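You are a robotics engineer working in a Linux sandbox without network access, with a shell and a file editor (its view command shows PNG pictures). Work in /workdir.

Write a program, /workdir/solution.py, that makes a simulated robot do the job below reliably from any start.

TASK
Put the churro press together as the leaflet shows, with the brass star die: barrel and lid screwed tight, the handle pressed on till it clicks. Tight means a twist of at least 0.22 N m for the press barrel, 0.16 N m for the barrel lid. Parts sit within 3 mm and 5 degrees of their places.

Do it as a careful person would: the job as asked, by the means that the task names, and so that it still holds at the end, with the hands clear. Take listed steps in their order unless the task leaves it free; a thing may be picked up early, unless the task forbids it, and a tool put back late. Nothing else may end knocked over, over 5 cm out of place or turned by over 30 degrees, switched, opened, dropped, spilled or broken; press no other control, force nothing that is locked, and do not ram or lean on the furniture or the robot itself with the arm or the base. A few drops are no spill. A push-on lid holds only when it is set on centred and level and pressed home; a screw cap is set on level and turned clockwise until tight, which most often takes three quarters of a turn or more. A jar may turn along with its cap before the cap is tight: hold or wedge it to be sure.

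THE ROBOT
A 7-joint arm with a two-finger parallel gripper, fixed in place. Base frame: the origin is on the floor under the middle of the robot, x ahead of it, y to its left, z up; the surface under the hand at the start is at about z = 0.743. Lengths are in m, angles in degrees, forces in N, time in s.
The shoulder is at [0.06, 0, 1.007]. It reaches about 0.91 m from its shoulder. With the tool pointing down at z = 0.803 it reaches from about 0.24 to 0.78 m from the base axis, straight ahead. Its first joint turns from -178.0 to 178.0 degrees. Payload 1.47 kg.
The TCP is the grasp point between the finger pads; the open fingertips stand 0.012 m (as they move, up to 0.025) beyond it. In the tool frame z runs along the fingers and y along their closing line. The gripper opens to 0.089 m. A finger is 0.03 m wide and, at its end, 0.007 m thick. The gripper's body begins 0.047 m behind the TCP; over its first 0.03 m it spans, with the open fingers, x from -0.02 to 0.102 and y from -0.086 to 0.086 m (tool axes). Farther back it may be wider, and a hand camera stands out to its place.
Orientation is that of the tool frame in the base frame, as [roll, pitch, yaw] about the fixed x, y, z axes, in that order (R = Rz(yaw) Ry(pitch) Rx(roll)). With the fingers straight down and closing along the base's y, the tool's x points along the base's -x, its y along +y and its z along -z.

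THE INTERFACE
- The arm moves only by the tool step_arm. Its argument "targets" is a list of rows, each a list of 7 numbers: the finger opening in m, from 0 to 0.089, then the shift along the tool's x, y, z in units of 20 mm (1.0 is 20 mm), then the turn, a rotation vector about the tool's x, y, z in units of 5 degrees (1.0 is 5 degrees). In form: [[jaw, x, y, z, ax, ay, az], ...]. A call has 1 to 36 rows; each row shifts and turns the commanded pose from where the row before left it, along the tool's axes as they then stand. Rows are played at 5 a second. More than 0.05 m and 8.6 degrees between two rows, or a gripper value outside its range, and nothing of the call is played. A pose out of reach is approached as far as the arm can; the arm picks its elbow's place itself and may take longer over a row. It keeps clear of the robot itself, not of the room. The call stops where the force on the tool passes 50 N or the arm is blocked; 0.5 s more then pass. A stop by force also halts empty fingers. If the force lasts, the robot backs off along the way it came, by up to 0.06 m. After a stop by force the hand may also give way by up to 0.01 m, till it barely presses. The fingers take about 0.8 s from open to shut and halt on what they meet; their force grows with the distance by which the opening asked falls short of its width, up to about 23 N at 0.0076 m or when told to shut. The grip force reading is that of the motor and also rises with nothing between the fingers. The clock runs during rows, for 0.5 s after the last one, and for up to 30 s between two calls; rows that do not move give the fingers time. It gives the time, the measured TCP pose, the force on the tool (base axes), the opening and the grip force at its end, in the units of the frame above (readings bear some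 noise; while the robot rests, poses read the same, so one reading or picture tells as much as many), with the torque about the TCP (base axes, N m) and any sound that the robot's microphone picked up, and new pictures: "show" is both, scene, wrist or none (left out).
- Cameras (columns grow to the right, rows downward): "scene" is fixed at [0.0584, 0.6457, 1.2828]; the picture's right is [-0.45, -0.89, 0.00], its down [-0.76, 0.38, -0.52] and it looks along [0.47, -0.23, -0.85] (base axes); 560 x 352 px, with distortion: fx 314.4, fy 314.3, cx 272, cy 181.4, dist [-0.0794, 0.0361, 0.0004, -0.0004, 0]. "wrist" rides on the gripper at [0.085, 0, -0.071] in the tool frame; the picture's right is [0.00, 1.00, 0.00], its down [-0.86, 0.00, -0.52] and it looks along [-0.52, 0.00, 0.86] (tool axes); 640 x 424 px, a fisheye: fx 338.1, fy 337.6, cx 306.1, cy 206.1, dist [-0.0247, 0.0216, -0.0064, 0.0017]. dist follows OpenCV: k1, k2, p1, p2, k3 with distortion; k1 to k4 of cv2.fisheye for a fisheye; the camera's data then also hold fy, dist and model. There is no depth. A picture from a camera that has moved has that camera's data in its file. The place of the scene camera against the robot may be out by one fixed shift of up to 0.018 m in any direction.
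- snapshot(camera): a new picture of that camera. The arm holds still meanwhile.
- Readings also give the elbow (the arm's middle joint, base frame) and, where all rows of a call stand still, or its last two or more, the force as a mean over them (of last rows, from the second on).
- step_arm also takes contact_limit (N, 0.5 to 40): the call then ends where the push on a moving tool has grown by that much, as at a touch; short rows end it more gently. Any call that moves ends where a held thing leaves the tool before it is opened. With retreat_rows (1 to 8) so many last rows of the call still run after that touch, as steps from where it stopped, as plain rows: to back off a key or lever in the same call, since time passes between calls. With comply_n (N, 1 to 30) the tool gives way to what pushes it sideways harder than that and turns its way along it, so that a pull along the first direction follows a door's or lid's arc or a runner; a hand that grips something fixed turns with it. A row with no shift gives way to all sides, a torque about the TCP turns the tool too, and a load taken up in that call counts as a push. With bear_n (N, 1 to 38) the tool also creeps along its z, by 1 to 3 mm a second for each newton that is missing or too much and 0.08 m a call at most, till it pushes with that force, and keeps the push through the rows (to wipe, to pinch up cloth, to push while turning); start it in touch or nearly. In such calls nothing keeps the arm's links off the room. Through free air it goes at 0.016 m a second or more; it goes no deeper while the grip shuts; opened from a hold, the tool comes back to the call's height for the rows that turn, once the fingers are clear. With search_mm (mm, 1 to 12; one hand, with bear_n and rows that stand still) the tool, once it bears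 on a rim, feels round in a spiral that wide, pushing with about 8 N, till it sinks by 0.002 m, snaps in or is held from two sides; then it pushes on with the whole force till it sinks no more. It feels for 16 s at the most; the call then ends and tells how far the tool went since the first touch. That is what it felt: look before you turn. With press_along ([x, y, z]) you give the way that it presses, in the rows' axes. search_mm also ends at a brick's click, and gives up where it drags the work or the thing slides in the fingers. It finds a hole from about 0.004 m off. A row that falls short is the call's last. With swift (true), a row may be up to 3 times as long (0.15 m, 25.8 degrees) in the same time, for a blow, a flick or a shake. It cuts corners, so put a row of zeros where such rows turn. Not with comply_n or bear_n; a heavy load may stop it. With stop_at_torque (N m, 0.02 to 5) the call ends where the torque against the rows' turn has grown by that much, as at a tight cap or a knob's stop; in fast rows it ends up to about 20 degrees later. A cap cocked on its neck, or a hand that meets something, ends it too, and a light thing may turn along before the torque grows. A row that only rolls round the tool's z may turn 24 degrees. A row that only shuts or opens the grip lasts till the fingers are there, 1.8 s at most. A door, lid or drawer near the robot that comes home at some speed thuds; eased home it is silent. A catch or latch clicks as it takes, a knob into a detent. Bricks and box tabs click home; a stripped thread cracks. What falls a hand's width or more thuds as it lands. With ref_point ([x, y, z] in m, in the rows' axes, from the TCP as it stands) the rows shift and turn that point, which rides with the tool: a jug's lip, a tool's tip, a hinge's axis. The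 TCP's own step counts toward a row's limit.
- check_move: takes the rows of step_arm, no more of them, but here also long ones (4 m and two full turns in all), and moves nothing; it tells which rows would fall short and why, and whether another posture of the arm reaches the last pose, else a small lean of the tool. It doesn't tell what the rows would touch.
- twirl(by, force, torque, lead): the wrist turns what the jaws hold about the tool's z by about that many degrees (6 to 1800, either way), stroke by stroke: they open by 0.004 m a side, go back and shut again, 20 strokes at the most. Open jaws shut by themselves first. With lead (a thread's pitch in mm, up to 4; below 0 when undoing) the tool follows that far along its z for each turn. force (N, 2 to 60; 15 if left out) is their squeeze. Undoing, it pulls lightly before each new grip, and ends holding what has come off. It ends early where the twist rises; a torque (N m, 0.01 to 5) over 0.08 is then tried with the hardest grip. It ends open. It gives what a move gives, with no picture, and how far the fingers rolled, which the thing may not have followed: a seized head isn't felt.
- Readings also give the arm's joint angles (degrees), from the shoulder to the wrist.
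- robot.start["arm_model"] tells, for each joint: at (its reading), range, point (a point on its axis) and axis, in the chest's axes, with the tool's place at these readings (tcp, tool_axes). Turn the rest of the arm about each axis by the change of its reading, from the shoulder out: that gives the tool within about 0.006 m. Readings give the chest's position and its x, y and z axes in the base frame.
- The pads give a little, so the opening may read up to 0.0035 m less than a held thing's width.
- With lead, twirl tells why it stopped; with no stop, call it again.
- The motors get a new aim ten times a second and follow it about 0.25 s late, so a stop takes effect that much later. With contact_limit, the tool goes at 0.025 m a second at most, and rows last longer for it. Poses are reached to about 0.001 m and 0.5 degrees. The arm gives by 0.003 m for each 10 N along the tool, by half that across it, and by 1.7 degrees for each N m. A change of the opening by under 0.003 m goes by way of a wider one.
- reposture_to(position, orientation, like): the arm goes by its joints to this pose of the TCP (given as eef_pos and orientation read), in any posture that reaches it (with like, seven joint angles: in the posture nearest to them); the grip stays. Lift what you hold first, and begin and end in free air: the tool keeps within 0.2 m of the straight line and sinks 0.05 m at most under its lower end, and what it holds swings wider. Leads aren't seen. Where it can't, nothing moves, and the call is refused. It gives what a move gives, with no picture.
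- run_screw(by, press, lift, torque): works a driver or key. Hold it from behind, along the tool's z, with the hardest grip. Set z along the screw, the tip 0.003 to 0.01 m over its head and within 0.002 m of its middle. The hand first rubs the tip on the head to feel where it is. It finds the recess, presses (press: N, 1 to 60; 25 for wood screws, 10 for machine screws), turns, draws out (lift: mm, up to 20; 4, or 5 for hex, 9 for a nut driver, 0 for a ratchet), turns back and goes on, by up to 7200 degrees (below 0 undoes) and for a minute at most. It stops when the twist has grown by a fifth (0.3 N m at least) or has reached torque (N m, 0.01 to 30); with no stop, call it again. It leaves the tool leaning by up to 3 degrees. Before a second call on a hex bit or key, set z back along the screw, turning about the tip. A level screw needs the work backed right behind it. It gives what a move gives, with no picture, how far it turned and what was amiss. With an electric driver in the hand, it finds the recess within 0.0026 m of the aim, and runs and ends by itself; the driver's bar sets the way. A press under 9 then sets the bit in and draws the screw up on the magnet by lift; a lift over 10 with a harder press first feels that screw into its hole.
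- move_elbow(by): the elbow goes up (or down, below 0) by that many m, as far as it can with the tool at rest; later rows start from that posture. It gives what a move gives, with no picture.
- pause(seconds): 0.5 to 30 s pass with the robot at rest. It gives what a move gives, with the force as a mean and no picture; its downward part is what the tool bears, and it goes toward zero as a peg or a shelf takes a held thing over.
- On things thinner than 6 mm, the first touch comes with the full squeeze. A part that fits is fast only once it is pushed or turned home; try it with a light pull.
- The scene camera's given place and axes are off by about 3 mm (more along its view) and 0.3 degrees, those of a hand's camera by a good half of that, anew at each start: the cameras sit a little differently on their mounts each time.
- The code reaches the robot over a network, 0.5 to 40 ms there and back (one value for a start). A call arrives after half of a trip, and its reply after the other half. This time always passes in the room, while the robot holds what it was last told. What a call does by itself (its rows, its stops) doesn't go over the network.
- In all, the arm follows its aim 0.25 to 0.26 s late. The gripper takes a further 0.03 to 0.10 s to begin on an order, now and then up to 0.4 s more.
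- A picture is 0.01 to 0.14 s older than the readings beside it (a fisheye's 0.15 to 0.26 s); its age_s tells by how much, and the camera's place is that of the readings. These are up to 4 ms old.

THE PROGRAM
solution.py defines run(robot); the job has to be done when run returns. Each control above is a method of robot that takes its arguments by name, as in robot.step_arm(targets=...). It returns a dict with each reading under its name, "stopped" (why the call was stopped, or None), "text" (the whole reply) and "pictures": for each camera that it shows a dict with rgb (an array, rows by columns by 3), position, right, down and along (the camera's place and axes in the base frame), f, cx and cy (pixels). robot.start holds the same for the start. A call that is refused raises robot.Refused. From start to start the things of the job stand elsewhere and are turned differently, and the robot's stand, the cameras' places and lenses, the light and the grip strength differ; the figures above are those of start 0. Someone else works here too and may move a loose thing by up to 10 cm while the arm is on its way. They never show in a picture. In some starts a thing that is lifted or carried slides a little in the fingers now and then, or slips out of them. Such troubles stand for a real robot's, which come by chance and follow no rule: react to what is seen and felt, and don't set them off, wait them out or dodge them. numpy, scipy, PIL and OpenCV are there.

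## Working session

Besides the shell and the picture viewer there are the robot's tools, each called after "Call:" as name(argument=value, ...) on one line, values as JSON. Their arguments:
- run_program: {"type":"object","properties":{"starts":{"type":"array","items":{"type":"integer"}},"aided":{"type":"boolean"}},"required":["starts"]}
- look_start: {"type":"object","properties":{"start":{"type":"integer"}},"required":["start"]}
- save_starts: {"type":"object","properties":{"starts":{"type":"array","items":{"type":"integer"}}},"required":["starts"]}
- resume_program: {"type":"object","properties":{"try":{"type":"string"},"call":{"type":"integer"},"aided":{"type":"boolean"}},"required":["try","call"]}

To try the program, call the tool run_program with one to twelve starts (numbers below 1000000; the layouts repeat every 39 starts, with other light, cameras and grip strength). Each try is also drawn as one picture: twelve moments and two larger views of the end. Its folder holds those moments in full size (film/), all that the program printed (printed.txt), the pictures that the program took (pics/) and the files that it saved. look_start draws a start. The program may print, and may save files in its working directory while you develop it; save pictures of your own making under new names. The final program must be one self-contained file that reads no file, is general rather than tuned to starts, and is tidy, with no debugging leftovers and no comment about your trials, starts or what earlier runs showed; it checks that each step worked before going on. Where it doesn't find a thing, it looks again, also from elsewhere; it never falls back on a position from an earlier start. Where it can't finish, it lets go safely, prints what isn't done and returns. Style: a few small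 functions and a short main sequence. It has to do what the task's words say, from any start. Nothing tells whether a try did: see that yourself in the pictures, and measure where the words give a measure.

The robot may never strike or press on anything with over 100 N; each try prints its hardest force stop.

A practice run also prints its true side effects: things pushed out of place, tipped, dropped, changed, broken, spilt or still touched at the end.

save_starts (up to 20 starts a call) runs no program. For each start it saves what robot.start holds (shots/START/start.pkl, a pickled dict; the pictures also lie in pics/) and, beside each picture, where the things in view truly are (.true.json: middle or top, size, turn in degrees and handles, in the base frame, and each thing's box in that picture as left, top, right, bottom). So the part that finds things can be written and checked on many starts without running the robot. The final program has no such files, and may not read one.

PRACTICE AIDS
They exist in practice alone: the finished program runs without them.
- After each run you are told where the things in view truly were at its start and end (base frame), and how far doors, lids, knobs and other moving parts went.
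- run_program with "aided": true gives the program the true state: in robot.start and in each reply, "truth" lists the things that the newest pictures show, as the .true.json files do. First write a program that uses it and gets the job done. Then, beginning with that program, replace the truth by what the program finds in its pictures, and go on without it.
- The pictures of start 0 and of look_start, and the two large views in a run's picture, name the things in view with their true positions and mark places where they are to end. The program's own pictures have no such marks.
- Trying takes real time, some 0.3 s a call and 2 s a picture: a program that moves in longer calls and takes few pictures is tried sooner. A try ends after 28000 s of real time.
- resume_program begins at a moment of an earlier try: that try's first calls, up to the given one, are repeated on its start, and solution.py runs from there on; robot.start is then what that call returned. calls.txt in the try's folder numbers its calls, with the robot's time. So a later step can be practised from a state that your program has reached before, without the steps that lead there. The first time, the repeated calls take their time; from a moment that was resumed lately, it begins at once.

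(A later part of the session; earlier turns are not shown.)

Call:
run_program(starts=[287,288,289,290,291,292,293,294,295,296,297,298])

```text
start 287: the program ran to its end; ended at 840 s after 659 calls; force stops 0; side effects: none; picture: runs/039_start287/film.png
truly, at the start (base frame, m): churro press stand middle [0.295, 0.496, 0.776], turned -56.0 degrees; barrel seal middle [0.3, 0.302, 0.753], turned -50.0 degrees; star die middle [0.056, 0.442, 0.759], turned -71.0 degrees; press plunger middle [0.225, 0.635, 0.809], turned -89.0 degrees; drip dish middle [0.165, 0.397, 0.751], turned 111.0 degrees; press barrel middle [0.141, 0.719, 0.797], turned 53.0 degrees; barrel lid middle [0.429, 0.383, 0.754], turned 77.0 degrees; wooden handle middle [0.435, 0.261, 0.753], turned -129.0 degrees; churro press leaflet middle [0.484, 0.691, 0.873], turned -43.0 degrees
truly, at the end (base frame, m): churro press stand middle [0.296, 0.496, 0.776], turned -56.0 degrees; barrel seal middle [0.317, 0.51, 0.799], turned -55.0 degrees; press barrel middle [0.316, 0.51, 0.856], turned 39.0 degrees; barrel lid middle [0.316, 0.51, 0.915], turned 74.0 degrees; wooden handle middle [0.316, 0.51, 0.948], turned -56.0 degrees; churro press leaflet middle [0.484, 0.691, 0.873], turned -43.0 degrees; round die middle [0.127, 0.494, 0.763], turned -45.0 degrees
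truly, parts that move: brown carton right top flap turns from 90 (shut) to 0 (open) degrees: -0 at the start, -0 to -0 on the way, -0 at the end; brown carton right wall turns from 90 (shut) to 0 (open) degrees: 2 at the start, 2 to 2 on the way, 2 at the end
The churro press is put together.

start 288: the program ran to its end; ended at 1152 s after 889 calls; force stops 0; side effects: none; picture: runs/039_start288/film.png
truly, at the start (base frame, m): churro press stand middle [0.389, 0.371, 0.776], turned -36.0 degrees; barrel seal middle [0.487, 0.257, 0.753], turned -45.0 degrees; star die middle [0.303, 0.651, 0.759], turned 169.0 degrees; press plunger middle [0.642, 0.376, 0.809], turned -58.0 degrees; drip dish middle [0.53, 0.167, 0.751], turned 83.0 degrees; press barrel middle [0.424, 0.594, 0.798], turned -126.0 degrees; barrel lid middle [0.539, 0.488, 0.754], turned 73.0 degrees; wooden handle middle [0.557, 0.324, 0.753], turned -106.0 degrees; round die middle [0.303, 0.459, 0.763], turned -45.0 degrees
truly, at the end (base frame, m): churro press stand middle [0.389, 0.371, 0.776], turned -37.0 degrees; barrel seal middle [0.404, 0.391, 0.799], turned -48.0 degrees; drip dish middle [0.405, 0.392, 0.763], turned 44.0 degrees; press barrel middle [0.404, 0.391, 0.856], turned -137.0 degrees; barrel lid middle [0.404, 0.391, 0.915], turned 73.0 degrees; wooden handle middle [0.404, 0.391, 0.948], turned -36.0 degrees; round die middle [0.303, 0.459, 0.763], turned -45.0 degrees; churro press leaflet middle [0.671, 0.665, 0.873], turned -50.0 degrees
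truly, parts that move: brown carton right top flap turns from 90 (shut) to 0 (open) degrees: -0 at the start, -0 to -0 on the way, -0 at the end; brown carton right wall turns from 90 (shut) to 0 (open) degrees: 2 at the start, 2 to 2 on the way, 2 at the end; brown carton right bottom flap turns from 90 (shut) to 0 (open) degrees: -0 at the start, -0 to -0 on the way, -0 at the end
Setback: the star die is not where it was
Setback: a move fell short: stopped in row 7: the held thing left the tool; the commanded pose is now the measured one
The churro press is put together.

start 289: the program ran to its end; ended at 950 s after 724 calls; force stops 0; side effects: none; picture: runs/039_start289/film.png
truly, at the start (base frame, m): churro press stand middle [0.32, 0.481, 0.776], turned -55.0 degrees; barrel seal middle [0.437, 0.195, 0.745], turned -53.0 degrees; star die middle [0.326, 0.303, 0.759], turned -129.0 degrees; press plunger middle [0.225, 0.618, 0.809], turned -37.0 degrees; drip dish middle [0.138, 0.345, 0.751], turned -17.0 degrees; press barrel middle [0.09, 0.429, 0.798], turned -107.0 degrees; barrel lid middle [0.48, 0.377, 0.754], turned 150.0 degrees; wooden handle middle [0.493, 0.252, 0.753], turned 134.0 degrees; round die middle [0.197, 0.424, 0.763], turned -45.0 degrees; churro press leaflet middle [0.535, 0.663, 0.873], turned -37.0 degrees
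truly, at the end (base frame, m): churro press stand middle [0.32, 0.481, 0.776], turned -55.0 degrees; barrel seal middle [0.341, 0.496, 0.799], turned -25.0 degrees; drip dish middle [0.341, 0.496, 0.763], turned 111.0 degrees; press barrel middle [0.341, 0.496, 0.856], turned -118.0 degrees; barrel lid middle [0.341, 0.496, 0.915], turned 152.0 degrees; wooden handle middle [0.341, 0.496, 0.948], turned 125.0 degrees; round die middle [0.197, 0.424, 0.763], turned -45.0 degrees; churro press leaflet middle [0.535, 0.663, 0.873], turned -37.0 degrees; descaler tub middle [0.103, 0.638, 0.76], turned -39.0 degrees
truly, parts that move: brown carton right bottom flap turns from 90 (shut) to 0 (open) degrees: -0 at the start, -0 to -0 on the way, -0 at the end; brown carton right wall turns from 90 (shut) to 0 (open) degrees: 2 at the start, 2 to 2 on the way, 2 at the end; brown carton back top flap turns from 90 (shut) to 0 (open) degrees: 0 at the start, 0 to 0 on the way, 0 at the end; brown carton right top flap turns from 90 (shut) to 0 (open) degrees: -0 at the start, -0 to -0 on the way, -0 at the end
Setback: the seal is not where it was
The churro press is put together.

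start 290: the program ran to its end; ended at 1051 s after 811 calls; force stops 0; side effects: none; picture: runs/039_start290/film.png
truly, at the start (base frame, m): churro press stand middle [0.332, 0.592, 0.776], turned -26.0 degrees; barrel seal middle [0.366, 0.384, 0.75], turned -42.0 degrees; star die middle [0.1, 0.51, 0.756], turned 76.0 degrees; press plunger middle [0.249, 0.76, 0.809], turned -76.0 degrees; drip dish middle [0.445, 0.434, 0.751], turned -2.0 degrees; press barrel middle [0.045, 0.69, 0.797], turned 130.0 degrees; barrel lid middle [0.488, 0.54, 0.754], turned -53.0 degrees; wooden handle middle [0.249, 0.483, 0.753], turned -51.0 degrees
truly, at the end (base frame, m): churro press stand middle [0.325, 0.585, 0.776], turned -28.0 degrees; barrel seal middle [0.336, 0.608, 0.799], turned -44.0 degrees; press barrel middle [0.336, 0.607, 0.856], turned 123.0 degrees; barrel lid middle [0.336, 0.607, 0.915], turned -48.0 degrees; wooden handle middle [0.336, 0.607, 0.948], turned -28.0 degrees; round die middle [0.162, 0.6, 0.763], turned -45.0 degrees; churro press leaflet middle [0.531, 0.781, 0.873], turned -50.0 degrees
truly, parts that move: brown carton right bottom flap turns from 90 (shut) to 0 (open) degrees: -0 at the start, -0 to -0 on the way, -0 at the end; brown carton right wall turns from 90 (shut) to 0 (open) degrees: 2 at the start, 2 to 2 on the way, 2 at the end; brown carton right top flap turns from 90 (shut) to 0 (open) degrees: -0 at the start, -0 to -0 on the way, -0 at the end
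Setback: the barrel did not come up with the hand
Setback: a move fell short: stopped in row 8: the held thing left the tool; the commanded pose is now the measured one
The churro press is put together.

start 291: the program ran to its end; ended at 926 s after 664 calls; force stops 0; side effects: none; picture: runs/039_start291/film.png
truly, at the start (base frame, m): churro press stand middle [0.386, 0.467, 0.776], turned -72.0 degrees; barrel seal middle [0.357, 0.26, 0.751], turned -71.0 degrees; star die middle [0.074, 0.435, 0.759], turned 38.0 degrees; press plunger middle [0.171, 0.568, 0.809], turned 121.0 degrees; drip dish middle [0.451, 0.303, 0.751], turned 114.0 degrees; press barrel middle [0.267, 0.593, 0.798], turned -31.0 degrees; barrel lid middle [0.257, 0.36, 0.754], turned -35.0 degrees; wooden handle middle [0.6, 0.292, 0.753], turned -76.0 degrees; round die middle [0.197, 0.424, 0.763], turned -45.0 degrees; scourer pack middle [0.024, 0.554, 0.757], turned 48.0 degrees; descaler tub middle [0.103, 0.638, 0.76], turned -39.0 degrees; tablet pack middle [-0.043, 0.614, 0.758], turned 43.0 degrees; test strip pack middle [0.042, 0.699, 0.752], turned 46.0 degrees
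truly, at the end (base frame, m): churro press stand middle [0.386, 0.467, 0.776], turned -73.0 degrees; barrel seal middle [0.409, 0.474, 0.799], turned -71.0 degrees; drip dish middle [0.409, 0.473, 0.763], turned 17.0 degrees; press barrel middle [0.409, 0.474, 0.856], turned -43.0 degrees; barrel lid middle [0.409, 0.474, 0.915], turned -50.0 degrees; wooden handle middle [0.41, 0.474, 0.948], turned -73.0 degrees; churro press leaflet middle [0.578, 0.596, 0.873], turned -42.0 degrees; round die middle [0.197, 0.424, 0.763], turned -45.0 degrees
truly, parts that move: brown carton right wall turns from 90 (shut) to 0 (open) degrees: 2 at the start, 2 to 2 on the way, 2 at the end; brown carton back wall turns from 90 (shut) to 0 (open) degrees: 178 at the start, 178 to 178 on the way, 178 at the end; brown carton right bottom flap turns from 90 (shut) to 0 (open) degrees: -0 at the start, -0 to -0 on the way, -0 at the end; brown carton back bottom flap turns from 90 (shut) to 0 (open) degrees: 0 at the start, 0 to 0 on the way, 0 at the end; brown carton right top flap turns from 90 (shut) to 0 (open) degrees: -0 at the start, -0 to -0 on the way, -0 at the end
The churro press is put together.

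start 292: the program ran to its end; ended at 973 s after 744 calls; force stops 0; side effects: none; picture: runs/039_start292/film.png
truly, at the start (base frame, m): churro press stand middle [0.517, 0.183, 0.776], turned -106.0 degrees; barrel seal middle [0.378, 0.031, 0.75], turned -95.0 degrees; star die middle [0.554, 0.337, 0.759], turned 12.0 degrees; press plunger middle [0.306, 0.226, 0.809], turned 7.0 degrees; drip dish middle [0.548, 0.033, 0.751], turned 67.0 degrees; press barrel middle [0.332, 0.143, 0.798], turned 166.0 degrees; barrel lid middle [0.572, -0.095, 0.754], turned -46.0 degrees; wooden handle middle [0.468, -0.031, 0.753], turned -102.0 degrees; round die middle [0.389, 0.26, 0.763], turned -90.0 degrees; churro press leaflet middle [0.779, 0.119, 0.873], turned -96.0 degrees
truly, at the end (base frame, m): churro press stand middle [0.517, 0.182, 0.776], turned -107.0 degrees; barrel seal middle [0.54, 0.175, 0.799], turned -93.0 degrees; drip dish middle [0.54, 0.174, 0.763], turned -23.0 degrees; press barrel middle [0.54, 0.175, 0.856], turned 160.0 degrees; barrel lid middle [0.54, 0.175, 0.915], turned -47.0 degrees; wooden handle middle [0.54, 0.176, 0.948], turned -107.0 degrees; round die middle [0.389, 0.26, 0.763], turned -90.0 degrees; churro press leaflet middle [0.779, 0.119, 0.873], turned -96.0 degrees; descaler tub middle [0.474, 0.478, 0.76], turned -84.0 degrees
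truly, parts that move: brown carton right top flap turns from 90 (shut) to 0 (open) degrees: -0 at the start, -0 to -0 on the way, -0 at the end; brown carton back wall turns from 90 (shut) to 0 (open) degrees: 178 at the start, 178 to 178 on the way, 178 at the end
Setback: a move fell short: stopped in row 3: the held thing left the tool; the commanded pose is now the measured one
The churro press is put together.

start 293: the program ran to its end; ended at 840 s after 626 calls; force stops 0; side effects: none; picture: runs/039_start293/film.png
truly, at the start (base frame, m): churro press stand middle [0.304, 0.504, 0.776], turned 62.0 degrees; barrel seal middle [0.339, 0.268, 0.753], turned -45.0 degrees; star die middle [0.258, 0.664, 0.759], turned 169.0 degrees; press plunger middle [0.008, 0.521, 0.808], turned -51.0 degrees; drip dish middle [0.408, 0.216, 0.751], turned 26.0 degrees; press barrel middle [0.208, 0.303, 0.798], turned -41.0 degrees; barrel lid middle [0.297, 0.206, 0.754], turned -133.0 degrees; wooden handle middle [0.406, 0.36, 0.753], turned -19.0 degrees; round die middle [0.162, 0.459, 0.763], turned -45.0 degrees; scourer pack middle [-0.011, 0.59, 0.757], turned 48.0 degrees; descaler tub middle [0.068, 0.673, 0.76], turned -39.0 degrees
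truly, at the end (base frame, m): churro press stand middle [0.304, 0.504, 0.776], turned 62.0 degrees; barrel seal middle [0.282, 0.516, 0.799], turned -48.0 degrees; press barrel middle [0.282, 0.515, 0.856], turned -56.0 degrees; barrel lid middle [0.282, 0.515, 0.915], turned -134.0 degrees; wooden handle middle [0.282, 0.515, 0.948], turned 62.0 degrees; round die middle [0.162, 0.459, 0.763], turned -45.0 degrees; churro press leaflet middle [0.521, 0.651, 0.873], turned -50.0 degrees; descaler tub middle [0.068, 0.673, 0.76], turned -39.0 degrees; scourer pack middle [-0.011, 0.59, 0.757], turned 48.0 degrees
truly, parts that move: brown carton right top flap turns from 90 (shut) to 0 (open) degrees: -0 at the start, -0 to -0 on the way, -0 at the end; brown carton right wall turns from 90 (shut) to 0 (open) degrees: 2 at the start, 2 to 2 on the way, 2 at the end; brown carton back bottom flap turns from 90 (shut) to 0 (open) degrees: 0 at the start, 0 to 0 on the way, 0 at the end; brown carton right bottom flap turns from 90 (shut) to 0 (open) degrees: -0 at the start, -0 to -0 on the way, -0 at the end
The churro press is put together.

start 294: the program ran to its end; ended at 820 s after 625 calls; force stops 0; side effects: none; picture: runs/039_start294/film.png
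truly, at the start (base frame, m): churro press stand middle [0.427, 0.522, 0.776], turned 48.0 degrees; barrel seal middle [0.376, 0.383, 0.745], turned -49.0 degrees; star die middle [0.182, 0.628, 0.759], turned 169.0 degrees; press plunger middle [0.245, 0.697, 0.809], turned -105.0 degrees; drip dish middle [0.192, 0.437, 0.751], turned -82.0 degrees; press barrel middle [0.279, 0.571, 0.798], turned -34.0 degrees; barrel lid middle [0.472, 0.33, 0.754], turned 75.0 degrees; wooden handle middle [0.402, 0.263, 0.753], turned 117.0 degrees; round die middle [0.162, 0.53, 0.763], turned -45.0 degrees
truly, at the end (base frame, m): churro press stand middle [0.427, 0.522, 0.776], turned 47.0 degrees; barrel seal middle [0.408, 0.539, 0.799], turned -47.0 degrees; drip dish middle [0.408, 0.54, 0.763], turned -124.0 degrees; press barrel middle [0.409, 0.539, 0.856], turned -46.0 degrees; barrel lid middle [0.409, 0.539, 0.915], turned 81.0 degrees; wooden handle middle [0.408, 0.54, 0.948], turned -133.0 degrees; churro press leaflet middle [0.545, 0.706, 0.873], turned -44.0 degrees; round die middle [0.162, 0.53, 0.763], turned -45.0 degrees
truly, parts that move: brown carton right wall turns from 90 (shut) to 0 (open) degrees: 2 at the start, 2 to 2 on the way, 2 at the end; brown carton right top flap turns from 90 (shut) to 0 (open) degrees: -0 at the start, -0 to -0 on the way, -0 at the end
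The churro press is put together.

start 295: the program ran to its end; ended at 2120 s after 1590 calls; force stops 0; side effects: none; picture: runs/039_start295/film.png
truly, at the start (base frame, m): churro press stand middle [0.309, 0.491, 0.776], turned -40.0 degrees; barrel seal middle [0.314, 0.255, 0.749], turned -50.0 degrees; star die middle [0.209, 0.559, 0.759], turned 44.0 degrees; press plunger middle [-0.006, 0.521, 0.809], turned 127.0 degrees; drip dish middle [0.508, 0.379, 0.751], turned -104.0 degrees; press barrel middle [0.215, 0.696, 0.798], turned -72.0 degrees; barrel lid middle [0.169, 0.383, 0.754], turned -19.0 degrees; wooden handle middle [0.392, 0.387, 0.753], turned -129.0 degrees; round die middle [0.127, 0.494, 0.763], turned -45.0 degrees; churro press leaflet middle [0.44, 0.71, 0.873], turned -44.0 degrees; short divider middle [0.693, 0.182, 0.77], turned 45.0 degrees; short divider middle [0.718, 0.157, 0.77], turned 45.0 degrees
truly, at the end (base frame, m): churro press stand middle [0.309, 0.491, 0.776], turned -40.0 degrees; barrel seal middle [0.325, 0.509, 0.799], turned -43.0 degrees; press barrel middle [0.326, 0.51, 0.856], turned -93.0 degrees; barrel lid middle [0.326, 0.51, 0.915], turned -28.0 degrees; wooden handle middle [0.325, 0.51, 0.948], turned 139.0 degrees; churro press leaflet middle [0.44, 0.71, 0.873], turned -44.0 degrees; round die middle [0.127, 0.494, 0.763], turned -45.0 degrees
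truly, parts that move: brown carton back top flap turns from 90 (shut) to 0 (open) degrees: 0 at the start, 0 to 0 on the way, 0 at the end; brown carton right top flap turns from 90 (shut) to 0 (open) degrees: -0 at the start, -0 to -0 on the way, -0 at the end; brown carton right wall turns from 90 (shut) to 0 (open) degrees: 2 at the start, 2 to 2 on the way, 2 at the end; brown carton right bottom flap turns from 90 (shut) to 0 (open) degrees: -0 at the start, -0 to -0 on the way, -0 at the end; brown carton back bottom flap turns from 90 (shut) to 0 (open) degrees: 0 at the start, 0 to 0 on the way, 0 at the end
Setback: the seal is not where it was
Setback: a move fell short: stopped in row 8: the held thing left the tool; the commanded pose is now the measured one
Setback: a move fell short: stopped in row 15: the held thing left the tool; the commanded pose is now the measured one
Setback: a move fell short: stopped in row 11: the held thing left the tool; the commanded pose is now the measured one
Setback: a move fell short: stopped in row 10: the held thing left the tool; the commanded pose is now the measured one
Setback: the handle has to be put down for another grip
Setback: the handle has to be put down for another grip
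Setback: a move fell short: stopped in row 15: the held thing left the tool; the commanded pose is now the measured one
Setback: the handle has to be put down for another grip
Setback: the drip dish did not come up with the hand
The churro press is put together.

start 296: the program ran to its end; ended at 949 s after 705 calls; force stops 0; side effects: none; picture: runs/039_start296/film.png
truly, at the start (base frame, m): churro press stand middle [0.42, 0.503, 0.776], turned 29.0 degrees; barrel seal middle [0.4, 0.259, 0.753], turned -30.0 degrees; star die middle [0.125, 0.469, 0.759], turned 134.0 degrees; press plunger middle [0.263, 0.587, 0.809], turned -36.0 degrees; drip dish middle [0.21, 0.344, 0.751], turned -93.0 degrees; press barrel middle [0.27, 0.706, 0.797], turned 178.0 degrees; barrel lid middle [0.552, 0.306, 0.754], turned 86.0 degrees; wooden handle middle [0.289, 0.302, 0.753], turned 26.0 degrees; round die middle [0.233, 0.459, 0.763], turned -45.0 degrees; scourer pack middle [0.059, 0.59, 0.757], turned 48.0 degrees
truly, at the end (base frame, m): churro press stand middle [0.42, 0.503, 0.776], turned 28.0 degrees; barrel seal middle [0.408, 0.525, 0.799], turned -27.0 degrees; drip dish middle [0.407, 0.525, 0.763], turned -160.0 degrees; press barrel middle [0.408, 0.525, 0.856], turned 170.0 degrees; barrel lid middle [0.408, 0.525, 0.915], turned 91.0 degrees; wooden handle middle [0.407, 0.525, 0.948], turned 28.0 degrees; churro press leaflet middle [0.608, 0.659, 0.873], turned -35.0 degrees; round die middle [0.233, 0.459, 0.763], turned -45.0 degrees; descaler tub middle [0.139, 0.673, 0.76], turned -39.0 degrees
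truly, parts that move: brown carton back bottom flap turns from 90 (shut) to 0 (open) degrees: 0 at the start, 0 to 0 on the way, 0 at the end; brown carton right bottom flap turns from 90 (shut) to 0 (open) degrees: -0 at the start, -0 to -0 on the way, -0 at the end; brown carton right wall turns from 90 (shut) to 0 (open) degrees: 2 at the start, 2 to 2 on the way, 2 at the end; brown carton back wall turns from 90 (shut) to 0 (open) degrees: 178 at the start, 178 to 178 on the way, 178 at the end; brown carton right top flap turns from 90 (shut) to 0 (open) degrees: -0 at the start, -0 to -0 on the way, -0 at the end
Setback: the star die is not where it was
Setback: the star die is not where it was
The churro press is put together.

start 297: the program ran to its end; ended at 888 s after 657 calls; force stops 0; side effects: none; picture: runs/039_start297/film.png
truly, at the start (base frame, m): churro press stand middle [0.309, 0.494, 0.776], turned -53.0 degrees; barrel seal middle [0.375, 0.278, 0.745], turned -44.0 degrees; star die middle [0.223, 0.635, 0.759], turned -126.0 degrees; press plunger middle [0.115, 0.624, 0.809], turned 88.0 degrees; drip dish middle [0.155, 0.388, 0.751], turned -127.0 degrees; press barrel middle [-0.003, 0.568, 0.798], turned 152.0 degrees; barrel lid middle [0.439, 0.404, 0.754], turned -38.0 degrees; wooden handle middle [0.523, 0.391, 0.753], turned -125.0 degrees; round die middle [0.127, 0.494, 0.763], turned -45.0 degrees; scourer pack middle [-0.047, 0.625, 0.757], turned 48.0 degrees; tablet pack middle [-0.114, 0.685, 0.758], turned 43.0 degrees; descaler tub middle [0.033, 0.709, 0.76], turned -39.0 degrees; test strip pack middle [-0.029, 0.77, 0.752], turned 46.0 degrees
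truly, at the end (base frame, m): churro press stand middle [0.309, 0.494, 0.776], turned -53.0 degrees; barrel seal middle [0.329, 0.51, 0.799], turned -43.0 degrees; drip dish middle [0.33, 0.51, 0.763], turned -126.0 degrees; press barrel middle [0.329, 0.509, 0.856], turned 142.0 degrees; barrel lid middle [0.329, 0.509, 0.915], turned -32.0 degrees; wooden handle middle [0.328, 0.509, 0.948], turned -52.0 degrees; churro press leaflet middle [0.512, 0.692, 0.873], turned -39.0 degrees; round die middle [0.127, 0.494, 0.763], turned -45.0 degrees
truly, parts that move: brown carton right top flap turns from 90 (shut) to 0 (open) degrees: -0 at the start, -0 to -0 on the way, -0 at the end; brown carton right bottom flap turns from 90 (shut) to 0 (open) degrees: -0 at the start, -0 to -0 on the way, -0 at the end; brown carton right wall turns from 90 (shut) to 0 (open) degrees: 2 at the start, 2 to 2 on the way, 2 at the end
The churro press is put together.

start 298: the program ran to its end; ended at 2457 s after 2021 calls; force stops 0; side effects: none; picture: runs/039_start298/film.png
truly, at the start (base frame, m): churro press stand middle [0.54, 0.048, 0.776], turned -63.0 degrees; barrel seal middle [0.415, -0.095, 0.749], turned -93.0 degrees; star die middle [0.307, 0.249, 0.759], turned -14.0 degrees; press plunger middle [0.562, 0.327, 0.809], turned -98.0 degrees; drip dish middle [0.309, 0.154, 0.751], turned -166.0 degrees; press barrel middle [0.509, 0.196, 0.798], turned -63.0 degrees; barrel lid middle [0.51, -0.094, 0.754], turned 90.0 degrees; wooden handle middle [0.325, 0.023, 0.753], turned -166.0 degrees; round die middle [0.389, 0.21, 0.763], turned -90.0 degrees; churro press leaflet middle [0.803, 0.109, 0.873], turned -97.0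 degrees
truly, at the end (base frame, m): churro press stand middle [0.54, 0.05, 0.776], turned -62.0 degrees; barrel seal middle [0.561, 0.062, 0.799], turned -97.0 degrees; press plunger middle [0.563, 0.062, 0.883], turned -118.0 degrees; drip dish middle [0.309, 0.154, 0.751], turned -166.0 degrees; press barrel middle [0.562, 0.062, 0.856], turned -76.0 degrees; barrel lid middle [0.894, -0.503, 0.769], turned -33.0 degrees; wooden handle middle [0.325, 0.023, 0.753], turned -166.0 degrees; churro press leaflet middle [0.803, 0.109, 0.873], turned -97.0 degrees; round die middle [0.389, 0.21, 0.763], turned -90.0 degrees
truly, parts that move: brown carton right bottom flap turns from 90 (shut) to 0 (open) degrees: -0 at the start, -0 to -0 on the way, -0 at the end; brown carton back bottom flap turns from 90 (shut) to 0 (open) degrees: 0 at the start, 0 to 0 on the way, 0 at the end; brown carton right wall turns from 90 (shut) to 0 (open) degrees: 2 at the start, 2 to 2 on the way, 2 at the end; brown carton right top flap turns from 90 (shut) to 0 (open) degrees: -0 at the start, -0 to -0 on the way, -0 at the end
Setback: a move fell short: stopped in row 20: the held thing left the tool; the commanded pose is now the measured one
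Setback: the lid did not come up with the hand
Setback: the lid did not come up with the hand
Setback: the lid did not come up with the hand
Setback: the lid did not come up with the hand
Setback: the lid did not come up with the hand
Setback: the lid did not come up with the hand
Setback: the lid is not where it was let go
Setback: the lid did not come tight
Setback: the lid did not come tight
Setback: the lid did not come tight
Setback: the lid did not come up with the hand
Setback: the lid did not come up with the hand
Setback: the lid did not come up with the hand
Setback: the lid did not come up with the hand
Setback: the lid did not come up with the hand
Setback: the lid did not come up with the hand
Setback: the lid did not come up with the hand
Setback: the lid did not come up with the hand
Setback: the lid did not come up with the hand
Not done, still to be fitted: lid, handle, drip dish.
```

```bash
cd /workdir; diff solution.py tmp/final_039.py && echo same; ls runs | tail -15; ls tmp | head -60; wc -l solution.py
```

```text
same
038_start280
038_start285
038_start286
039_start287
039_start288
039_start289
039_start290
039_start291
039_start292
039_start293
039_start294
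039_start295
039_start296
039_start297
039_start298
a.png
a0
a1
b34.pkl
br.sh
c1.py
c2.py
c3.py
cal_014_start0.pkl
cal_014_start13.pkl
cal_014_start2.pkl
cal_014_start4.pkl
cal_014_start6.pkl
cal_014_start7.pkl
cal_015_start42.pkl
cal_015_start48.pkl
cal_015_start49.pkl
cal_015_start50.pkl
cal_015_start56.pkl
cal_015_start59.pkl
cal_015_start64.pkl
cal_015_start68.pkl
cal_015_start71.pkl
cal_015_start73.pkl
cal_015_start75.pkl
cal_015_start77.pkl
cases.pkl
col.pkl
d270.py
e1.py
e2.py
e3.py
e35.py
e36.py
e37.py
e38.py
e4.py
e5.py
e6.py
e7.py
e8.py
e9.py
ed.py
fallen.pkl
final_031.py
final_035.py
final_037.py
final_039.py
hds.pkl
l0.png
l1.png
l2.png
lay.py
leaf.py
lint.py
m0.png
m1.png
m2.png
margins.pkl
margins.py
1677 solution.py
```

```bash
cd /workdir; ls runs/039_start298; cat runs/039_start298/printed.txt | head -80
```

```text
calls.txt
film
film.png
pics
printed.txt
solution.py
Setback: a move fell short: stopped in row 20: the held thing left the tool; the commanded pose is now the measured one
Setback: the lid did not come up with the hand
Setback: the lid did not come up with the hand
Setback: the lid did not come up with the hand
Setback: the lid did not come up with the hand
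Setback: the lid did not come up with the hand
Setback: the lid did not come up with the hand
Setback: the lid is not where it was let go
Setback: the lid did not come tight
Setback: the lid did not come tight
Setback: the lid did not come tight
Setback: the lid did not come up with the hand
Setback: the lid did not come up with the hand
Setback: the lid did not come up with the hand
Setback: the lid did not come up with the hand
Setback: the lid did not come up with the hand
Setback: the lid did not come up with the hand
Setback: the lid did not come up with the hand
Setback: the lid did not come up with the hand
Setback: the lid did not come up with the hand
Not done, still to be fitted: lid, handle, drip dish.
```

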